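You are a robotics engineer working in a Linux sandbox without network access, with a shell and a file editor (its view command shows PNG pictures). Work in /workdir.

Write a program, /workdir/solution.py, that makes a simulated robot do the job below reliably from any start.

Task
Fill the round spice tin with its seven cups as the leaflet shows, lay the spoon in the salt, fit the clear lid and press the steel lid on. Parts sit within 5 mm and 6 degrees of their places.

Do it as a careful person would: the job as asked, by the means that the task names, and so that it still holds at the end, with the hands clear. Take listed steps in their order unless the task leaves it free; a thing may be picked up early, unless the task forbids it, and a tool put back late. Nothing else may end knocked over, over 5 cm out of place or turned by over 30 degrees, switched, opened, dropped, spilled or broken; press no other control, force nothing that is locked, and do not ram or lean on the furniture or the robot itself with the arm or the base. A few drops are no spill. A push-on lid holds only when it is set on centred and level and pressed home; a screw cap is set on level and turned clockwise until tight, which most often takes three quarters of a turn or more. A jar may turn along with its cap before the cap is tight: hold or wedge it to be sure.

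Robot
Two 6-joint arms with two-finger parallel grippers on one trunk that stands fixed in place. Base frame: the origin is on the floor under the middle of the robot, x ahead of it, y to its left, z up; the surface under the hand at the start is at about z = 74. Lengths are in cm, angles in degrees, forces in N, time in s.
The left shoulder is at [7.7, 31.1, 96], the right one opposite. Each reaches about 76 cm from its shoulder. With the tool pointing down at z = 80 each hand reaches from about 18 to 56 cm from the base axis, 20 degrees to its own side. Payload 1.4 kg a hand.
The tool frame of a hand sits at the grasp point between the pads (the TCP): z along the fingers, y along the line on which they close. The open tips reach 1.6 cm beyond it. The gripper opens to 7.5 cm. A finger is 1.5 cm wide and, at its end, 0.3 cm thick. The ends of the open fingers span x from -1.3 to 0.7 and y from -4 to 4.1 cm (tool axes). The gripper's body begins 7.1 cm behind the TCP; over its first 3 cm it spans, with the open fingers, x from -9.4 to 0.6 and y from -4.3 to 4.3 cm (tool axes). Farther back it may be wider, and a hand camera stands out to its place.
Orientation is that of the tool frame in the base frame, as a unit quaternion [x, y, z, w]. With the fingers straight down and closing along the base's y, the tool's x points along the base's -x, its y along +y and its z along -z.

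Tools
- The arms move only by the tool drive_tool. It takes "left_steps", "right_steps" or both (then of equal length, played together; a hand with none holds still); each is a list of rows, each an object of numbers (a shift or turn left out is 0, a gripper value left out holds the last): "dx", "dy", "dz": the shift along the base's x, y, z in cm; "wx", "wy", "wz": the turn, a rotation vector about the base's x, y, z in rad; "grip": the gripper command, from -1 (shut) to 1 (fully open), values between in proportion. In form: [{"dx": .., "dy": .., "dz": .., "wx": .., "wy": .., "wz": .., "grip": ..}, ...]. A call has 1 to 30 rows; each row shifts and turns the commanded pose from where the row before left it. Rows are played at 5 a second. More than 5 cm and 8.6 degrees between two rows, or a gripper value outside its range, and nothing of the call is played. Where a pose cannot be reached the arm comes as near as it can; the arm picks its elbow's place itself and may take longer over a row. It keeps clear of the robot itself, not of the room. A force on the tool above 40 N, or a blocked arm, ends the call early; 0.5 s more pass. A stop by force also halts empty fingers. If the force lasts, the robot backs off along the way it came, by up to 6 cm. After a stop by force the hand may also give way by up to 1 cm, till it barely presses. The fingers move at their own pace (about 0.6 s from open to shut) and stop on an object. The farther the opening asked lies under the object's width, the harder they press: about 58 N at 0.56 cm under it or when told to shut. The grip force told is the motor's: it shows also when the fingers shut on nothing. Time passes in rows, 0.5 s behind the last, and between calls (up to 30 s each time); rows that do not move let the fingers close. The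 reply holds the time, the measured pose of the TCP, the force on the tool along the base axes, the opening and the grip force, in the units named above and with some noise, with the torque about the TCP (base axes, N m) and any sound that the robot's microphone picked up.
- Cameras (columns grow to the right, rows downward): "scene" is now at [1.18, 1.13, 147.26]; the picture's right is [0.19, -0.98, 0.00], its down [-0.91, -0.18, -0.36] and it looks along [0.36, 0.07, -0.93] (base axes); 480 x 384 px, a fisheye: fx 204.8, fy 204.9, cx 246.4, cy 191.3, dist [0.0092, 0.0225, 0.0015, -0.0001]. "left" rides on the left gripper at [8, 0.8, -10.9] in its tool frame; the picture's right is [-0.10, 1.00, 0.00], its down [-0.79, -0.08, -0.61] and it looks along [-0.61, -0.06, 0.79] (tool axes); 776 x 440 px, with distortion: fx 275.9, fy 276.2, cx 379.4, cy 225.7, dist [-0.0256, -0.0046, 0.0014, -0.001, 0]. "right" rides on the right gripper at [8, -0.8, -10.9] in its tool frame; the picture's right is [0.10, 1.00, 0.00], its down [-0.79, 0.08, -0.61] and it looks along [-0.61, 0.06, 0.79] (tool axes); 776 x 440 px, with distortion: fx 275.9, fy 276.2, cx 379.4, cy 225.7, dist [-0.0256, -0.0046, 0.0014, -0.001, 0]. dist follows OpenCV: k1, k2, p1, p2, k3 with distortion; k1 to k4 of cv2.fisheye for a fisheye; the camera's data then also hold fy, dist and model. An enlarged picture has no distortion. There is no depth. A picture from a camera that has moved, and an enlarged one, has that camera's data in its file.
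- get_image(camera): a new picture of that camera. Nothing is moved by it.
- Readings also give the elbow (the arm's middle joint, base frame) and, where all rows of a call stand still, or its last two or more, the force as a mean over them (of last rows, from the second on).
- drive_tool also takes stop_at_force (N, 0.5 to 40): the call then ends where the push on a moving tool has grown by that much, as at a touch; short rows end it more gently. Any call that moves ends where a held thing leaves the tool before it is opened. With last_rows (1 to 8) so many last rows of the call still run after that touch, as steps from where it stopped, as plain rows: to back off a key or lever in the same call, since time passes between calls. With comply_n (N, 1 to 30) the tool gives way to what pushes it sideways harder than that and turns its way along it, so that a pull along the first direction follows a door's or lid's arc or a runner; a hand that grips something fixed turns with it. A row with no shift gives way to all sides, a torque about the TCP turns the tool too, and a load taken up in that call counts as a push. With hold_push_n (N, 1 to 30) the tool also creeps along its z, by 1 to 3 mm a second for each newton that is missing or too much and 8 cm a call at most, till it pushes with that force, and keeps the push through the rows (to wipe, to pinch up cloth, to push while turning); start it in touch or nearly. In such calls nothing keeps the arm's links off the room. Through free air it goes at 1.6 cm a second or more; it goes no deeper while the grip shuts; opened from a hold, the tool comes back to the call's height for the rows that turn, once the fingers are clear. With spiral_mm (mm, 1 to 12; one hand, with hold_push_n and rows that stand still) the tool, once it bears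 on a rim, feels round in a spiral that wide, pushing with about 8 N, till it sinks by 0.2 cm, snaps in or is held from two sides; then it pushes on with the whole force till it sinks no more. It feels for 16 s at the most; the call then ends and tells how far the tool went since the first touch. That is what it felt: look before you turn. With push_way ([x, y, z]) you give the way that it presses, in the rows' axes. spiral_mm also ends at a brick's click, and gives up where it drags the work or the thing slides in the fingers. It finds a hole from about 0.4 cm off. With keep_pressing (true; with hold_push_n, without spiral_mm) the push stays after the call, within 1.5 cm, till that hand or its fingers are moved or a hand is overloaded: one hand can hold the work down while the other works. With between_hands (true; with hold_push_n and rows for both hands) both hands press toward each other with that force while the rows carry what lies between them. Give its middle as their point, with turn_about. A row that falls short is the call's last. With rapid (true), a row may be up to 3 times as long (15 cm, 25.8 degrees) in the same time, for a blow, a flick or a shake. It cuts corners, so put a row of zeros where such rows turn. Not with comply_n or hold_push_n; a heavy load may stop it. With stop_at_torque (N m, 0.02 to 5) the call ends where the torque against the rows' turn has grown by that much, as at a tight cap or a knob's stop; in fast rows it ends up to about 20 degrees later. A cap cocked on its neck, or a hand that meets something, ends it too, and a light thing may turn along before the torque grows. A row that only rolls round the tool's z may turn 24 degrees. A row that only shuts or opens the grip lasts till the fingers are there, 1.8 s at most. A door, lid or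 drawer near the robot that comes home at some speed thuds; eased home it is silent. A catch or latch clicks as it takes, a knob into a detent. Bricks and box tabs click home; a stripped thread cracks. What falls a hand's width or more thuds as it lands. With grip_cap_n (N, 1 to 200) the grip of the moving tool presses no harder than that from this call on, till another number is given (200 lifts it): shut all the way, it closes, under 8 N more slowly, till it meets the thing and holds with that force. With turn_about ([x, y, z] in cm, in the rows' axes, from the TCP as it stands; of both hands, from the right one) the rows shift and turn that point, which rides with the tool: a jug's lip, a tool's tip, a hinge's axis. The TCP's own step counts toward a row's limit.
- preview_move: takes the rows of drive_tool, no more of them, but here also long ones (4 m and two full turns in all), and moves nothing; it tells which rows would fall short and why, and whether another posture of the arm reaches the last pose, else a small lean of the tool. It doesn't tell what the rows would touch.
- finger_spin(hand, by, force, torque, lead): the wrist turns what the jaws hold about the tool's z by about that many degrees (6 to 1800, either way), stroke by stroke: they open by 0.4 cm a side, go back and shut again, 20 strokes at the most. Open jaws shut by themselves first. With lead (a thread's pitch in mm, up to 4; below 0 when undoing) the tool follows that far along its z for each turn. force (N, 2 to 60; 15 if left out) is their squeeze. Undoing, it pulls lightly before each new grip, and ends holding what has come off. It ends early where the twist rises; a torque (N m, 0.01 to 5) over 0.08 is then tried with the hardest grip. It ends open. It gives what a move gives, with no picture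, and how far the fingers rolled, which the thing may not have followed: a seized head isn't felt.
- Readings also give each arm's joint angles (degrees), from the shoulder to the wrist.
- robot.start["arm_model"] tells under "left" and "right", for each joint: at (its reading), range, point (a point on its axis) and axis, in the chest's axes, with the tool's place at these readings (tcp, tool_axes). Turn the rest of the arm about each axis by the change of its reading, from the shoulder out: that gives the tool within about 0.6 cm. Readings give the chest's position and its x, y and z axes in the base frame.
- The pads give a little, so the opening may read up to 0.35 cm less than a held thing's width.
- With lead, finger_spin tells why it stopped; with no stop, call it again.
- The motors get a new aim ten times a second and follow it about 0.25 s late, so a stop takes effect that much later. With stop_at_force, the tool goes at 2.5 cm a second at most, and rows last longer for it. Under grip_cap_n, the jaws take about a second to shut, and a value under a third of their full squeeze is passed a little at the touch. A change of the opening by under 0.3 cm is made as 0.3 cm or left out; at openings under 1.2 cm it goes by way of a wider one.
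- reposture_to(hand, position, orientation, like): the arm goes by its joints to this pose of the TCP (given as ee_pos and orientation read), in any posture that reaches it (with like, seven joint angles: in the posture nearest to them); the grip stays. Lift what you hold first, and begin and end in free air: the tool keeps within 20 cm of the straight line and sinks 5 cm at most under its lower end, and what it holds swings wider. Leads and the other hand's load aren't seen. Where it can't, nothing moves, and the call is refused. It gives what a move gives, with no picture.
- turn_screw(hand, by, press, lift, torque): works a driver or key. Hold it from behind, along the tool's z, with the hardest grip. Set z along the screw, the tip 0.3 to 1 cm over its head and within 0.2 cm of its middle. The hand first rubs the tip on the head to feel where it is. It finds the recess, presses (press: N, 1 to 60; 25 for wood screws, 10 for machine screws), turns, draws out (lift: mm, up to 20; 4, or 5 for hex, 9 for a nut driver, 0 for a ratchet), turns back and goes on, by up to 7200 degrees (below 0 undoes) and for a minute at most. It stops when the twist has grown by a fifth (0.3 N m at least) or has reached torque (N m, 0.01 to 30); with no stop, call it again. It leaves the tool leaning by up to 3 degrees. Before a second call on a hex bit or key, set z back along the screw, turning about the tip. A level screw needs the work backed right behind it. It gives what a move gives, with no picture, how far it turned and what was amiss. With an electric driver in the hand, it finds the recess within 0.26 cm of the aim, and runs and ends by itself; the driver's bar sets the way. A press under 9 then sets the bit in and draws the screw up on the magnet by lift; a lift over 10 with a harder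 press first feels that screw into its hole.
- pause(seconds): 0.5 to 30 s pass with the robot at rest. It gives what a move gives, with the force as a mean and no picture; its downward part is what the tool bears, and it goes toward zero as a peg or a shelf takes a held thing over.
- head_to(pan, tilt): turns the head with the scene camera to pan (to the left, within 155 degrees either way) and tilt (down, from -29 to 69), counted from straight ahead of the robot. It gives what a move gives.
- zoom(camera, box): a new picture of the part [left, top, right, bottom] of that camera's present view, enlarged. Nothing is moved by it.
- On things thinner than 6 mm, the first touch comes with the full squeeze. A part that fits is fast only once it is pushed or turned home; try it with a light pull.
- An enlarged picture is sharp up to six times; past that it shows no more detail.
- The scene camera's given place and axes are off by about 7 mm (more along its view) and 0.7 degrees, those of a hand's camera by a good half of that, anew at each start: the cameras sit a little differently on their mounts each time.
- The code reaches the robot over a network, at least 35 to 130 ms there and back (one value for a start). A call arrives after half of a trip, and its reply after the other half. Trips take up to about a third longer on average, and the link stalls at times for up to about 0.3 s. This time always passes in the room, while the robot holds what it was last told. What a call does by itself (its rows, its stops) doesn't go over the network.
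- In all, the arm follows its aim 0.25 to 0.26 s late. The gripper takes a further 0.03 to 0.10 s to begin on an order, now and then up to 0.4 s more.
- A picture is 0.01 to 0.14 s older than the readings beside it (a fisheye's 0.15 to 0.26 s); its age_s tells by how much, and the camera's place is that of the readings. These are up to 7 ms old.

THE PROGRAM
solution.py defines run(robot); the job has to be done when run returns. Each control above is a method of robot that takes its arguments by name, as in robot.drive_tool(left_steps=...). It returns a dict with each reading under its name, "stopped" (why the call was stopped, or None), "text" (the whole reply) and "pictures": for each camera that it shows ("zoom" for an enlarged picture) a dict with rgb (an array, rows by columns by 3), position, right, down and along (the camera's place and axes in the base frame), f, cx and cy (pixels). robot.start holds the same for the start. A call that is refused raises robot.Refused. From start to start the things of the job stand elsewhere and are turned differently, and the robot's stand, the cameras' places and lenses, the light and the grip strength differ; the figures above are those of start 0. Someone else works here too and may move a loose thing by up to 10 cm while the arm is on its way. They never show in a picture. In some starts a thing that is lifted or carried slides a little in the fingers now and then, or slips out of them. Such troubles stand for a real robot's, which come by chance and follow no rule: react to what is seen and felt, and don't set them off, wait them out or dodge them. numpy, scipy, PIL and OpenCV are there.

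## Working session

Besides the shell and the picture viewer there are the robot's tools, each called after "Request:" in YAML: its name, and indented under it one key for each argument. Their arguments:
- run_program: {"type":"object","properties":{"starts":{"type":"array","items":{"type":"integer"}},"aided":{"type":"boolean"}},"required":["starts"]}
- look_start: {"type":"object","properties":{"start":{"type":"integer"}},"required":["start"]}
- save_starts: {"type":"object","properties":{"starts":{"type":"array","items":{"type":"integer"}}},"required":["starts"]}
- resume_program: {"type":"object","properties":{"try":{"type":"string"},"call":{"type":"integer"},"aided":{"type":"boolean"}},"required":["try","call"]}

Start 0 reads:
time: 0.0
left_ee_pos: [26.49, 46.31, 96.97]
left_orientation: [0.0, 1.0, 0.005, 0.002]
left_ft_force: [0.6, -0.7, -0.6]
left_torque: [0.03, -0.04, 0.0]
left_finger_gap: 7.49
left_gripper_force: 0.1
left_joint angles: [-33.0, 5.1, 0.0, 101.6, 72.8, 90.4, -33.0]
left_elbow: [9.6, 32.41, 122.29]
right_ee_pos: [31.29, -11.46, 97.11]
right_orientation: [0.001, 1.0, 0.004, -0.001]
right_ft_force: [0.6, -0.1, 0.7]
right_torque: [0.06, -0.01, -0.01]
right_finger_gap: 7.49
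right_gripper_force: 0.2
right_joint angles: [31.8, 17.0, 0.0, 87.0, 75.9, 89.5, 31.9]
right_elbow: [14.3, -24.9, 121.2]
chest position: [-0.02, -0.01, 96.01]
chest axes: [[1.0, 0.0, 0.0], [0.0, 1.0, 0.0], [0.0, 0.0, 1.0]]
head pan, tilt: [11.1, 68.8]
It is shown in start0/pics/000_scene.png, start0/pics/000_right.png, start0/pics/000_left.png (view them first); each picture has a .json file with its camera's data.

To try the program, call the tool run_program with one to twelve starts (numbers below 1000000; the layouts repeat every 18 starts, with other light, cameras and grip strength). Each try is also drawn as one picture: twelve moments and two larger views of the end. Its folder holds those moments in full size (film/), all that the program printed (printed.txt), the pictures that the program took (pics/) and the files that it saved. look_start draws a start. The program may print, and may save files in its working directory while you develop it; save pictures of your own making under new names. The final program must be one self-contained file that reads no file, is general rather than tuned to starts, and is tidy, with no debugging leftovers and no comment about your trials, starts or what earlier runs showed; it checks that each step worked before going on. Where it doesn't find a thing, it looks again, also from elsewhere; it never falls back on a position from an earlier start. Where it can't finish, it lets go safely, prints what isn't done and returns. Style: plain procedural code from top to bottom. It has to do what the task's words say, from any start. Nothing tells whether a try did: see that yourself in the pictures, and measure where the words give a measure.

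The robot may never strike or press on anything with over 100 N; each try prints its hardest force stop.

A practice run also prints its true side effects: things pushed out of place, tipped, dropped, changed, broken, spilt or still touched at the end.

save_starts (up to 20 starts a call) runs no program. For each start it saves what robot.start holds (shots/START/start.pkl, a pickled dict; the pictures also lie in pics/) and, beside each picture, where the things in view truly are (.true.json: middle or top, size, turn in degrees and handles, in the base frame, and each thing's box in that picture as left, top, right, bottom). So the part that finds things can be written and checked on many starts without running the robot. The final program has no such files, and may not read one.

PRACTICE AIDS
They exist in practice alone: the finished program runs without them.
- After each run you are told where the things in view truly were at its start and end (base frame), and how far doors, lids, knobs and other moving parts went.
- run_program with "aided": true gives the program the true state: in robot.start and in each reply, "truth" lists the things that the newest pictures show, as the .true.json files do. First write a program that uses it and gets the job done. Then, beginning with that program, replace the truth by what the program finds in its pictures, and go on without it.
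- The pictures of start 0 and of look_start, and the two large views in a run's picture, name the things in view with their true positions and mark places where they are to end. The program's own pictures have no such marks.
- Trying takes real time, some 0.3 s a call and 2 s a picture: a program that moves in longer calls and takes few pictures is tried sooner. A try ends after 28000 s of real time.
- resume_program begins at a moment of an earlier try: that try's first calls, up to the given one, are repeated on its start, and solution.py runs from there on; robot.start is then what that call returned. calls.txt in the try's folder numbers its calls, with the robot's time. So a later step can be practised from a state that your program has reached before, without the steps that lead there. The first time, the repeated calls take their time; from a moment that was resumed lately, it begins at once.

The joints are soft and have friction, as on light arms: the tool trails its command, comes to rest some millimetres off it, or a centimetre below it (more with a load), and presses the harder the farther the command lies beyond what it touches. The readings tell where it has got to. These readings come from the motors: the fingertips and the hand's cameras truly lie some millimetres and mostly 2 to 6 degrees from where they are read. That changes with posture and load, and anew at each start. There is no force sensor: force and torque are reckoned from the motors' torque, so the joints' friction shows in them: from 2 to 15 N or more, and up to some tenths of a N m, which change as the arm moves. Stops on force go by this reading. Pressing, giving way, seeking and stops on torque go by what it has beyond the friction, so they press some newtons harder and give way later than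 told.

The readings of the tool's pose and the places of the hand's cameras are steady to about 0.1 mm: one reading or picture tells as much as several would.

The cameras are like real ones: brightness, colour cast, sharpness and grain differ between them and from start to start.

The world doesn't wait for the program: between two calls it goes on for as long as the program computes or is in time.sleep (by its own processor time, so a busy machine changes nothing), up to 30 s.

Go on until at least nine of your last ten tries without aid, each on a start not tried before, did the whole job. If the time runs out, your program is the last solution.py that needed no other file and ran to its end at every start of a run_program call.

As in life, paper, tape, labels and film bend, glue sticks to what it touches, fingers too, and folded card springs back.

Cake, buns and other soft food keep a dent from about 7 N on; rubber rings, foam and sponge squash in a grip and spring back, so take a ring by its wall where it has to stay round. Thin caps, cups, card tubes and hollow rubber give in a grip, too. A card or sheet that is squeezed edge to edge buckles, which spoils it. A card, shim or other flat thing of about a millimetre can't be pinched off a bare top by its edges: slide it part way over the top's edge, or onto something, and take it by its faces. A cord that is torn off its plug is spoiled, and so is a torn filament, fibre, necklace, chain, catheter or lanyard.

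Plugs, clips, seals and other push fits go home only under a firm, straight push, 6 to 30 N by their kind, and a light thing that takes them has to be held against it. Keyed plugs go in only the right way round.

```bash
cd /workdir; ls -laR . | head -50; cat start0/pics/*.json; nproc; free -g; python3 -c "import cv2, numpy, scipy; print(cv2.__version__, numpy.__version__, scipy.__version__)"; python3 --version
```

```text
.:
total 16
drwxr-xr-x  4 agent agent 4096 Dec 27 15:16 .
drwxr-xr-x 22 root  root  4096 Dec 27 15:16 ..
drwxr-xr-x  2 agent agent 4096 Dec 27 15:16 pics
drwxr-xr-x  3 agent agent 4096 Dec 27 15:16 start0

./pics:
total 8
drwxr-xr-x 2 agent agent 4096 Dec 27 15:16 .
drwxr-xr-x 4 agent agent 4096 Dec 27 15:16 ..

./start0:
total 12
drwxr-xr-x 3 agent agent 4096 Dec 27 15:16 .
drwxr-xr-x 4 agent agent 4096 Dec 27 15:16 ..
drwxr-xr-x 2 agent agent 4096 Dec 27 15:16 pics

./start0/pics:
total 1176
drwxr-xr-x 2 agent agent   4096 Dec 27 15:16 .
drwxr-xr-x 3 agent agent   4096 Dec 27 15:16 ..
-rw-r--r-- 1 agent agent    275 Jan  1  1970 000_left.json
-rw-r--r-- 1 agent agent 432820 Jan  1  1970 000_left.png
-rw-r--r-- 1 agent agent    276 Jan  1  1970 000_right.json
-rw-r--r-- 1 agent agent 458489 Jan  1  1970 000_right.png
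-rw-r--r-- 1 agent agent    269 Jan  1  1970 000_scene.json
-rw-r--r-- 1 agent agent 287690 Jan  1  1970 000_scene.png
{"position": [18.44, 46.98, 107.95], "right": [0.0964, 0.9953, 0.0098], "down": [0.786, -0.0821, 0.6128], "along": [0.6107, -0.0514, -0.7902], "f": 275.9, "cx": 379.4, "cy": 225.7, "fy": 276.2, "dist": [-0.0256, -0.0046, 0.0014, -0.001, 0], "model": "radial", "age_s": 0.042}{"position": [23.27, -12.27, 108.15], "right": [-0.0966, 0.9953, 0.0062], "down": [0.7899, 0.0729, 0.6089], "along": [0.6055, 0.0638, -0.7932], "f": 275.9, "cx": 379.4, "cy": 225.7, "fy": 276.2, "dist": [-0.0256, -0.0046, 0.0014, -0.001, 0], "model": "radial", "age_s": 0.022}{"position": [1.18, 1.13, 147.26], "right": [0.1921, -0.9814, 0.0], "down": [-0.9147, -0.1791, -0.3624], "along": [0.3556, 0.0696, -0.932], "f": 204.8, "cx": 246.4, "cy": 191.3, "fy": 204.9, "dist": [0.0092, 0.0225, 0.0015, -0.0001], "model": "fisheye", "age_s": 0.237}2
               total        used        free      shared  buff/cache   available
Mem:               3           0           3           0           0           3
Swap:              0           0           0
4.12.0 2.3.5 1.16.1
Python 3.13.15
```

View /workdir/start0/pics/000_scene.png

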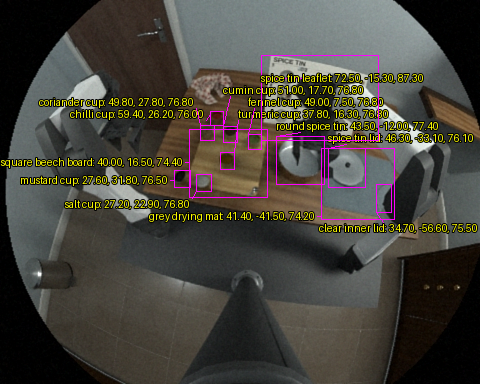

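View /workdir/start0/pics/000_right.png

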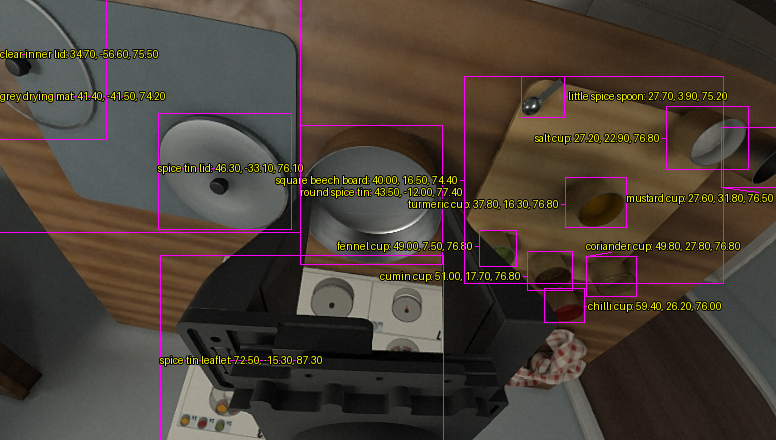

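View /workdir/start0/pics/000_left.png

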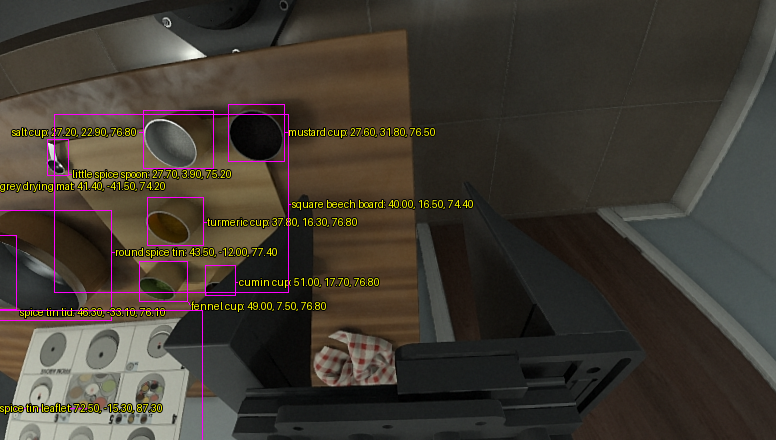

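Request:
save_starts:
  starts: [0,1,2,3,4,5,6,7,8,9,10,11,12,13,14,15,16,17]

```text
shots/0: start.pkl, pics/000_scene.true.json, pics/000_right.true.json, pics/000_left.true.json
shots/1: start.pkl, pics/000_scene.true.json, pics/000_right.true.json, pics/000_left.true.json
shots/2: start.pkl, pics/000_scene.true.json, pics/000_right.true.json, pics/000_left.true.json
shots/3: start.pkl, pics/000_scene.true.json, pics/000_right.true.json, pics/000_left.true.json
shots/4: start.pkl, pics/000_scene.true.json, pics/000_right.true.json, pics/000_left.true.json
shots/5: start.pkl, pics/000_scene.true.json, pics/000_right.true.json, pics/000_left.true.json
shots/6: start.pkl, pics/000_scene.true.json, pics/000_right.true.json, pics/000_left.true.json
shots/7: start.pkl, pics/000_scene.true.json, pics/000_right.true.json, pics/000_left.true.json
shots/8: start.pkl, pics/000_scene.true.json, pics/000_right.true.json, pics/000_left.true.json
shots/9: start.pkl, pics/000_scene.true.json, pics/000_right.true.json, pics/000_left.true.json
shots/10: start.pkl, pics/000_scene.true.json, pics/000_right.true.json, pics/000_left.true.json
shots/11: start.pkl, pics/000_scene.true.json, pics/000_right.true.json, pics/000_left.true.json
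shots/12: start.pkl, pics/000_scene.true.json, pics/000_right.true.json, pics/000_left.true.json
shots/13: start.pkl, pics/000_scene.true.json, pics/000_right.true.json, pics/000_left.true.json
shots/14: start.pkl, pics/000_scene.true.json, pics/000_right.true.json, pics/000_left.true.json
shots/15: start.pkl, pics/000_scene.true.json, pics/000_right.true.json, pics/000_left.true.json
shots/16: start.pkl, pics/000_scene.true.json, pics/000_right.true.json, pics/000_left.true.json
shots/17: start.pkl, pics/000_scene.true.json, pics/000_right.true.json, pics/000_left.true.json
```

Request:
look_start:
  start: 1

```text
time: 0.0
left_ee_pos: [25.93, 46.82, 102.33]
left_orientation: [-0.002, 1.0, 0.007, -0.001]
left_ft_force: [-0.3, 0.2, 0.2]
left_torque: [0.02, 0.0, -0.05]
left_finger_gap: 7.5
left_gripper_force: 0.1
left_joint angles: [-34.2, 5.5, 0.0, 88.9, 85.1, 90.7, -34.0]
left_elbow: [9.71, 32.58, 122.29]
right_ee_pos: [30.56, -13.22, 97.09]
right_orientation: [-0.002, 1.0, 0.003, -0.001]
right_ft_force: [-0.2, 0.1, 0.9]
right_torque: [0.01, 0.01, -0.03]
right_finger_gap: 7.5
right_gripper_force: 0.1
right_joint angles: [29.9, 13.6, 0.0, 91.4, 74.9, 89.7, 29.8]
right_elbow: [13.1, -25.89, 121.7]
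chest position: [0.01, -0.02, 95.99]
chest axes: [[1.0, 0.0004, 0.0], [-0.0004, 1.0, 0.0], [0.0, 0.0, 1.0]]
head pan, tilt: [-18.5, 53.5]
pictures: runs/002_start1/pics/000_scene.png, runs/002_start1/pics/000_right.png, runs/002_start1/pics/000_left.png
```

```bash
cd /workdir; ls -R shots/0; for c in scene right left; do cat shots/0/pics/000_$c.true.json; echo; done; python3 -c "
import pickle
d=pickle.load(open('shots/0/start.pkl','rb'))
for k,v in d.items():
    if k=='pictures':
        for c,p in v.items(): print(c,{a:(b if a!='rgb' else b.shape) for a,b in p.items()})
    else: print(k,repr(v))
"
```

```text
shots/0:
pics
start.pkl

shots/0/pics:
000_left.json
000_left.png
000_left.true.json
000_right.json
000_right.png
000_right.true.json
000_scene.json
000_scene.png
000_scene.true.json
{"time_s": 0.0, "things": [{"name": "round spice tin", "centre": [43.5, -12.0, 77.4], "size": [17.8, 17.8, 6.8], "yaw": -90.0, "tilt": 0, "foot_top_z": [74.0, 80.8], "box": [276, 136, 324, 184]}, {"name": "salt cup", "centre": [27.2, 22.9, 76.8], "size": [5.4, 5.4, 4.0], "yaw": -97.0, "tilt": 0, "foot_top_z": [74.8, 78.8], "box": [196, 174, 211, 191]}, {"name": "turmeric cup", "centre": [37.8, 16.3, 76.8], "size": [5.4, 5.4, 4.0], "yaw": 177.0, "tilt": 0, "foot_top_z": [74.8, 78.8], "box": [220, 152, 234, 169]}, {"name": "chilli cup", "centre": [59.4, 26.2, 76.0], "size": [5.4, 5.4, 4.0], "yaw": -12.0, "tilt": 0, "foot_top_z": [74.0, 78.0], "box": [210, 111, 223, 125]}, {"name": "fennel cup", "centre": [49.0, 7.5, 76.8], "size": [5.4, 5.4, 4.0], "yaw": -90.0, "tilt": 0, "foot_top_z": [74.8, 78.8], "box": [248, 134, 261, 149]}, {"name": "mustard cup", "centre": [27.6, 31.8, 76.5], "size": [5.4, 5.4, 4.0], "yaw": 11.0, "tilt": 15, "foot_top_z": [73.8, 79.3], "box": [174, 170, 190,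 187]}, {"name": "coriander cup", "centre": [49.8, 27.8, 76.8], "size": [5.4, 5.4, 4.0], "yaw": -106.0, "tilt": 0, "foot_top_z": [74.8, 78.8], "box": [200, 125, 214, 140]}, {"name": "cumin cup", "centre": [51.0, 17.7, 76.8], "size": [5.4, 5.4, 4.0], "yaw": 158.0, "tilt": 0, "foot_top_z": [74.8, 78.8], "box": [223, 126, 237, 142]}, {"name": "little spice spoon", "centre": [27.7, 3.9, 75.2], "size": [4.4, 2.1, 0.9], "yaw": 149.0, "tilt": 0, "foot_top_z": [74.8, 75.7]}, {"name": "clear inner lid", "centre": [34.7, -56.6, 75.5], "size": [16.9, 16.9, 2.1], "yaw": 24.0, "tilt": 0, "foot_top_z": [74.5, 76.6], "box": [376, 184, 391, 212]}, {"name": "spice tin lid", "centre": [46.3, -33.1, 76.1], "size": [18.5, 18.5, 3.1], "yaw": 89.0, "tilt": 0, "foot_top_z": [74.5, 77.6], "box": [328, 148, 365, 187]}, {"name": "square beech board", "centre": [40.0, 16.5, 74.4], "size": [28.0, 28.0, 0.8], "yaw": -90.0, "tilt": 0, "foot_top_z": [74.0, 74.8], "box": [189, 129, 267, 197]}, {"name": "grey drying mat", "centre": [41.4, -41.5, 74.2], "size": [37.0, 29.0, 0.5], "yaw": -91.0, "tilt": 0, "foot_top_z": [74.0, 74.5], "box": [321, 148, 394, 219]}, {"name": "spice tin leaflet", "centre": [72.5, -15.3, 87.3], "size": [42.0, 19.3, 26.5], "yaw": -88.0, "tilt": 0, "foot_top_z": [74.0, 100.5], "box": [261, 55, 378, 140]}]}
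{"time_s": 0.0, "things": [{"name": "round spice tin", "centre": [43.5, -12.0, 77.4], "size": [17.8, 17.8, 6.8], "yaw": -90.0, "tilt": 0, "foot_top_z": [74.0, 80.8], "box": [300, 125, 442, 264]}, {"name": "salt cup", "centre": [27.2, 22.9, 76.8], "size": [5.4, 5.4, 4.0], "yaw": -97.0, "tilt": 0, "foot_top_z": [74.8, 78.8], "box": [666, 106, 748, 169]}, {"name": "turmeric cup", "centre": [37.8, 16.3, 76.8], "size": [5.4, 5.4, 4.0], "yaw": 177.0, "tilt": 0, "foot_top_z": [74.8, 78.8], "box": [565, 177, 626, 227]}, {"name": "chilli cup", "centre": [59.4, 26.2, 76.0], "size": [5.4, 5.4, 4.0], "yaw": -12.0, "tilt": 0, "foot_top_z": [74.0, 78.0], "box": [544, 288, 584, 322]}, {"name": "fennel cup", "centre": [49.0, 7.5, 76.8], "size": [5.4, 5.4, 4.0], "yaw": -90.0, "tilt": 0, "foot_top_z": [74.8, 78.8], "box": [479, 230, 516, 266]}, {"name": "mustard cup", "centre": [27.6, 31.8, 76.5], "size": [5.4, 5.4, 4.0], "yaw": 11.0, "tilt": 15, "foot_top_z": [73.8, 79.3], "box": [721, 127, 796, 187]}, {"name": "coriander cup", "centre": [49.8, 27.8, 76.8], "size": [5.4, 5.4, 4.0], "yaw": -106.0, "tilt": 0, "foot_top_z": [74.8, 78.8], "box": [586, 256, 636, 296]}, {"name": "cumin cup", "centre": [51.0, 17.7, 76.8], "size": [5.4, 5.4, 4.0], "yaw": 158.0, "tilt": 0, "foot_top_z": [74.8, 78.8], "box": [527, 251, 572, 290]}, {"name": "little spice spoon", "centre": [27.7, 3.9, 75.2], "size": [4.4, 2.1, 0.9], "yaw": 149.0, "tilt": 0, "foot_top_z": [74.8, 75.7], "box": [521, 76, 564, 117]}, {"name": "clear inner lid", "centre": [34.7, -56.6, 75.5], "size": [16.9, 16.9, 2.1], "yaw": 24.0, "tilt": 0, "foot_top_z": [74.5, 76.6], "box": [-51, -36, 106, 139]}, {"name": "spice tin lid", "centre": [46.3, -33.1, 76.1], "size": [18.5, 18.5, 3.1], "yaw": 89.0, "tilt": 0, "foot_top_z": [74.5, 77.6], "box":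 [158, 113, 291, 229]}, {"name": "square beech board", "centre": [40.0, 16.5, 74.4], "size": [28.0, 28.0, 0.8], "yaw": -90.0, "tilt": 0, "foot_top_z": [74.0, 74.8], "box": [464, 76, 723, 283]}, {"name": "grey drying mat", "centre": [41.4, -41.5, 74.2], "size": [37.0, 29.0, 0.5], "yaw": -91.0, "tilt": 0, "foot_top_z": [74.0, 74.5], "box": [-38, -43, 300, 232]}, {"name": "spice tin leaflet", "centre": [72.5, -15.3, 87.3], "size": [42.0, 19.3, 26.5], "yaw": -88.0, "tilt": 0, "foot_top_z": [74.0, 100.5], "box": [160, 255, 443, 466]}]}
{"time_s": 0.0, "things": [{"name": "round spice tin", "centre": [43.5, -12.0, 77.4], "size": [17.8, 17.8, 6.8], "yaw": -90.0, "tilt": 0, "foot_top_z": [74.0, 80.8], "box": [-42, 210, 111, 320]}, {"name": "salt cup", "centre": [27.2, 22.9, 76.8], "size": [5.4, 5.4, 4.0], "yaw": -97.0, "tilt": 0, "foot_top_z": [74.8, 78.8], "box": [143, 110, 213, 168]}, {"name": "turmeric cup", "centre": [37.8, 16.3, 76.8], "size": [5.4, 5.4, 4.0], "yaw": 177.0, "tilt": 0, "foot_top_z": [74.8, 78.8], "box": [147, 197, 203, 245]}, {"name": "chilli cup", "centre": [59.4, 26.2, 76.0], "size": [5.4, 5.4, 4.0], "yaw": -12.0, "tilt": 0, "foot_top_z": [74.0, 78.0]}, {"name": "fennel cup", "centre": [49.0, 7.5, 76.8], "size": [5.4, 5.4, 4.0], "yaw": -90.0, "tilt": 0, "foot_top_z": [74.8, 78.8], "box": [139, 261, 187, 301]}, {"name": "mustard cup", "centre": [27.6, 31.8, 76.5], "size": [5.4, 5.4, 4.0], "yaw": 11.0, "tilt": 15, "foot_top_z": [73.8, 79.3], "box": [228, 104, 284, 161]}, {"name": "coriander cup", "centre": [49.8, 27.8, 76.8], "size": [5.4, 5.4, 4.0], "yaw": -106.0, "tilt": 0, "foot_top_z": [74.8, 78.8]}, {"name": "cumin cup", "centre": [51.0, 17.7, 76.8], "size": [5.4, 5.4, 4.0], "yaw": 158.0, "tilt": 0, "foot_top_z": [74.8, 78.8], "box": [205, 265, 235, 295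]}, {"name": "little spice spoon", "centre": [27.7, 3.9, 75.2], "size": [4.4, 2.1, 0.9], "yaw": 149.0, "tilt": 0, "foot_top_z": [74.8, 75.7], "box": [47, 139, 68, 175]}, {"name": "clear inner lid", "centre": [34.7, -56.6, 75.5], "size": [16.9, 16.9, 2.1], "yaw": 24.0, "tilt": 0, "foot_top_z": [74.5, 76.6]}, {"name": "spice tin lid", "centre": [46.3, -33.1, 76.1], "size": [18.5, 18.5, 3.1], "yaw": 89.0, "tilt": 0, "foot_top_z": [74.5, 77.6], "box": [-61, 235, 16, 309]}, {"name": "square beech board", "centre": [40.0, 16.5, 74.4], "size": [28.0, 28.0, 0.8], "yaw": -90.0, "tilt": 0, "foot_top_z": [74.0, 74.8], "box": [54, 114, 288, 292]}, {"name": "grey drying mat", "centre": [41.4, -41.5, 74.2], "size": [37.0, 29.0, 0.5], "yaw": -91.0, "tilt": 0, "foot_top_z": [74.0, 74.5], "box": [-59, 181, -4, 311]}, {"name": "spice tin leaflet", "centre": [72.5, -15.3, 87.3], "size": [42.0, 19.3, 26.5], "yaw": -88.0, "tilt": 0, "foot_top_z": [74.0, 100.5], "box": [-23, 310, 202, 503]}]}
stopped None
text 'time: 0.0\nleft_ee_pos: [26.49, 46.31, 96.97]\nleft_orientation: [0.0, 1.0, 0.005, 0.002]\nleft_ft_force: [0.6, -0.7, -0.6]\nleft_torque: [0.03, -0.04, 0.0]\nleft_finger_gap: 7.49\nleft_gripper_force: 0.1\nleft_joint angles: [-33.0, 5.1, 0.0, 101.6, 72.8, 90.4, -33.0]\nleft_elbow: [9.6, 32.41, 122.29]\nright_ee_pos: [31.29, -11.46, 97.11]\nright_orientation: [0.001, 1.0, 0.004, -0.001]\nright_ft_force: [0.6, -0.1, 0.7]\nright_torque: [0.06, -0.01, -0.01]\nright_finger_gap: 7.49\nright_gripper_force: 0.2\nright_joint angles: [31.8, 17.0, 0.0, 87.0, 75.9, 89.5, 31.9]\nright_elbow: [14.3, -24.9, 121.2]\nchest position: [-0.02, -0.01, 96.01]\nchest axes: [[1.0, 0.0, 0.0], [0.0, 1.0, 0.0], [0.0, 0.0, 1.0]]\nhead pan, tilt: [11.1, 68.8]'
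time 0.0
left_ee_pos [26.49, 46.31, 96.97]
left_orientation [0.0, 1.0, 0.005, 0.002]
left_ft_force [0.6, -0.7, -0.6]
left_torque [0.03, -0.04, 0.0]
left_finger_gap 7.49
left_gripper_force 0.1
left_joint angles [-33.0, 5.1, 0.0, 101.6, 72.8, 90.4, -33.0]
left_elbow [9.6, 32.41, 122.29]
right_ee_pos [31.29, -11.46, 97.11]
right_orientation [0.001, 1.0, 0.004, -0.001]
right_ft_force [0.6, -0.1, 0.7]
right_torque [0.06, -0.01, -0.01]
right_finger_gap 7.49
right_gripper_force 0.2
right_joint angles [31.8, 17.0, 0.0, 87.0, 75.9, 89.5, 31.9]
right_elbow [14.3, -24.9, 121.2]
chest position [-0.02, -0.01, 96.01]
chest axes [[1.0, 0.0, 0.0], [0.0, 1.0, 0.0], [0.0, 0.0, 1.0]]
head pan, tilt [11.1, 68.8]
scene {'position': array([  1.18,   1.13, 147.26]), 'right': array([ 0.1921, -0.9814,  0.    ]), 'down': array([-0.9147, -0.1791, -0.3624]), 'along': array([ 0.3556,  0.0696, -0.932 ]), 'f': 204.8, 'cx': 246.4, 'cy': 191.3, 'fy': 204.9, 'dist': array([ 0.0092,  0.0225,  0.0015, -0.0001]), 'model': 'fisheye', 'age_s': 0.237, 'rgb': (384, 480, 3)}
right {'position': array([ 23.27, -12.27, 108.15]), 'right': array([-0.0966,  0.9953,  0.0062]), 'down': array([0.7899, 0.0729, 0.6089]), 'along': array([ 0.6055,  0.0638, -0.7932]), 'f': 275.9, 'cx': 379.4, 'cy': 225.7, 'fy': 276.2, 'dist': array([-0.0256, -0.0046,  0.0014, -0.001 ,  0.    ]), 'model': 'radial', 'age_s': 0.022, 'rgb': (440, 776, 3)}
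left {'position': array([ 18.44,  46.98, 107.95]), 'right': array([0.0964, 0.9953, 0.0098]), 'down': array([ 0.786 , -0.0821,  0.6128]), 'along': array([ 0.6107, -0.0514, -0.7902]), 'f': 275.9, 'cx': 379.4, 'cy': 225.7, 'fy': 276.2, 'dist': array([-0.0256, -0.0046,  0.0014, -0.001 ,  0.    ]), 'model': 'radial', 'age_s': 0.042, 'rgb': (440, 776, 3)}
arm_model {'left': {'at': [-33.03, 5.07, 0.0, 101.58, 72.81, 90.42, -33.05], 'range': [[-148.0, 173.0], [-88.0, 118.0], [0.0, 0.0], [2.0, 175.0], [-88.0, 88.0], [2.0, 178.0], [-118.0, 118.0]], 'point': [[6.0, 30.0, -4.09], [7.68, 31.09, 0.0], [7.68, 31.09, 0.0], [9.63, 32.36, 26.3], [30.75, 46.09, 25.02], [34.12, 48.28, 17.66], [30.83, 46.17, 14.09]], 'axis': [[0.0, 0.0, -1.0], [-0.545, 0.8384, 0.0], [0.0, 0.0, 0.0], [-0.545, 0.8384, 0.0], [-0.545, 0.8384, 0.0], [0.8384, 0.545, 0.0094], [-0.0039, -0.0112, 0.9999]], 'slides': [False, False, False, False, False, False, False], 'tcp': [26.48, 46.32, 0.98], 'tool_axes': [[-1.0, 0.0003, -0.0039], [0.0003, 0.9999, 0.0112], [0.0039, 0.0112, -0.9999]]}, 'right': {'at': [31.77, 17.0, 0.0, 87.02, 75.86, 89.55, 31.88], 'range': [[-148.0, 173.0], [-88.0, 118.0], [0.0, 0.0], [2.0, 175.0], [-88.0, 88.0], [2.0, 178.0], [-118.0, 118.0]], 'point': [[6.0, -30.0, -4.09], [7.7, -28.94, 0.0], [7.7, -28.94, 0.0], [14.26, -24.88, 25.25], [35.71, -11.6, 25.13], [39.08, -9.52, 17.74], [35.71, -11.57, 14.2]], 'axis': [[0.0, 0.0, 1.0], [-0.5265, 0.8502, 0.0], [0.0, 0.0, 0.0], [-0.5265, 0.8502, 0.0], [-0.5265, 0.8502, 0.0], [-0.8502, -0.5265, -0.002], [-0.0025, 0.0078, -1.0]], 'slides': [False, False, False, False, False, False, False], 'tcp': [31.28, -11.46, 1.11], 'tool_axes': [[-1.0, 0.0019, 0.0025], [0.002, 1.0, 0.0078], [-0.0025, 0.0078, -1.0]]}}
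```

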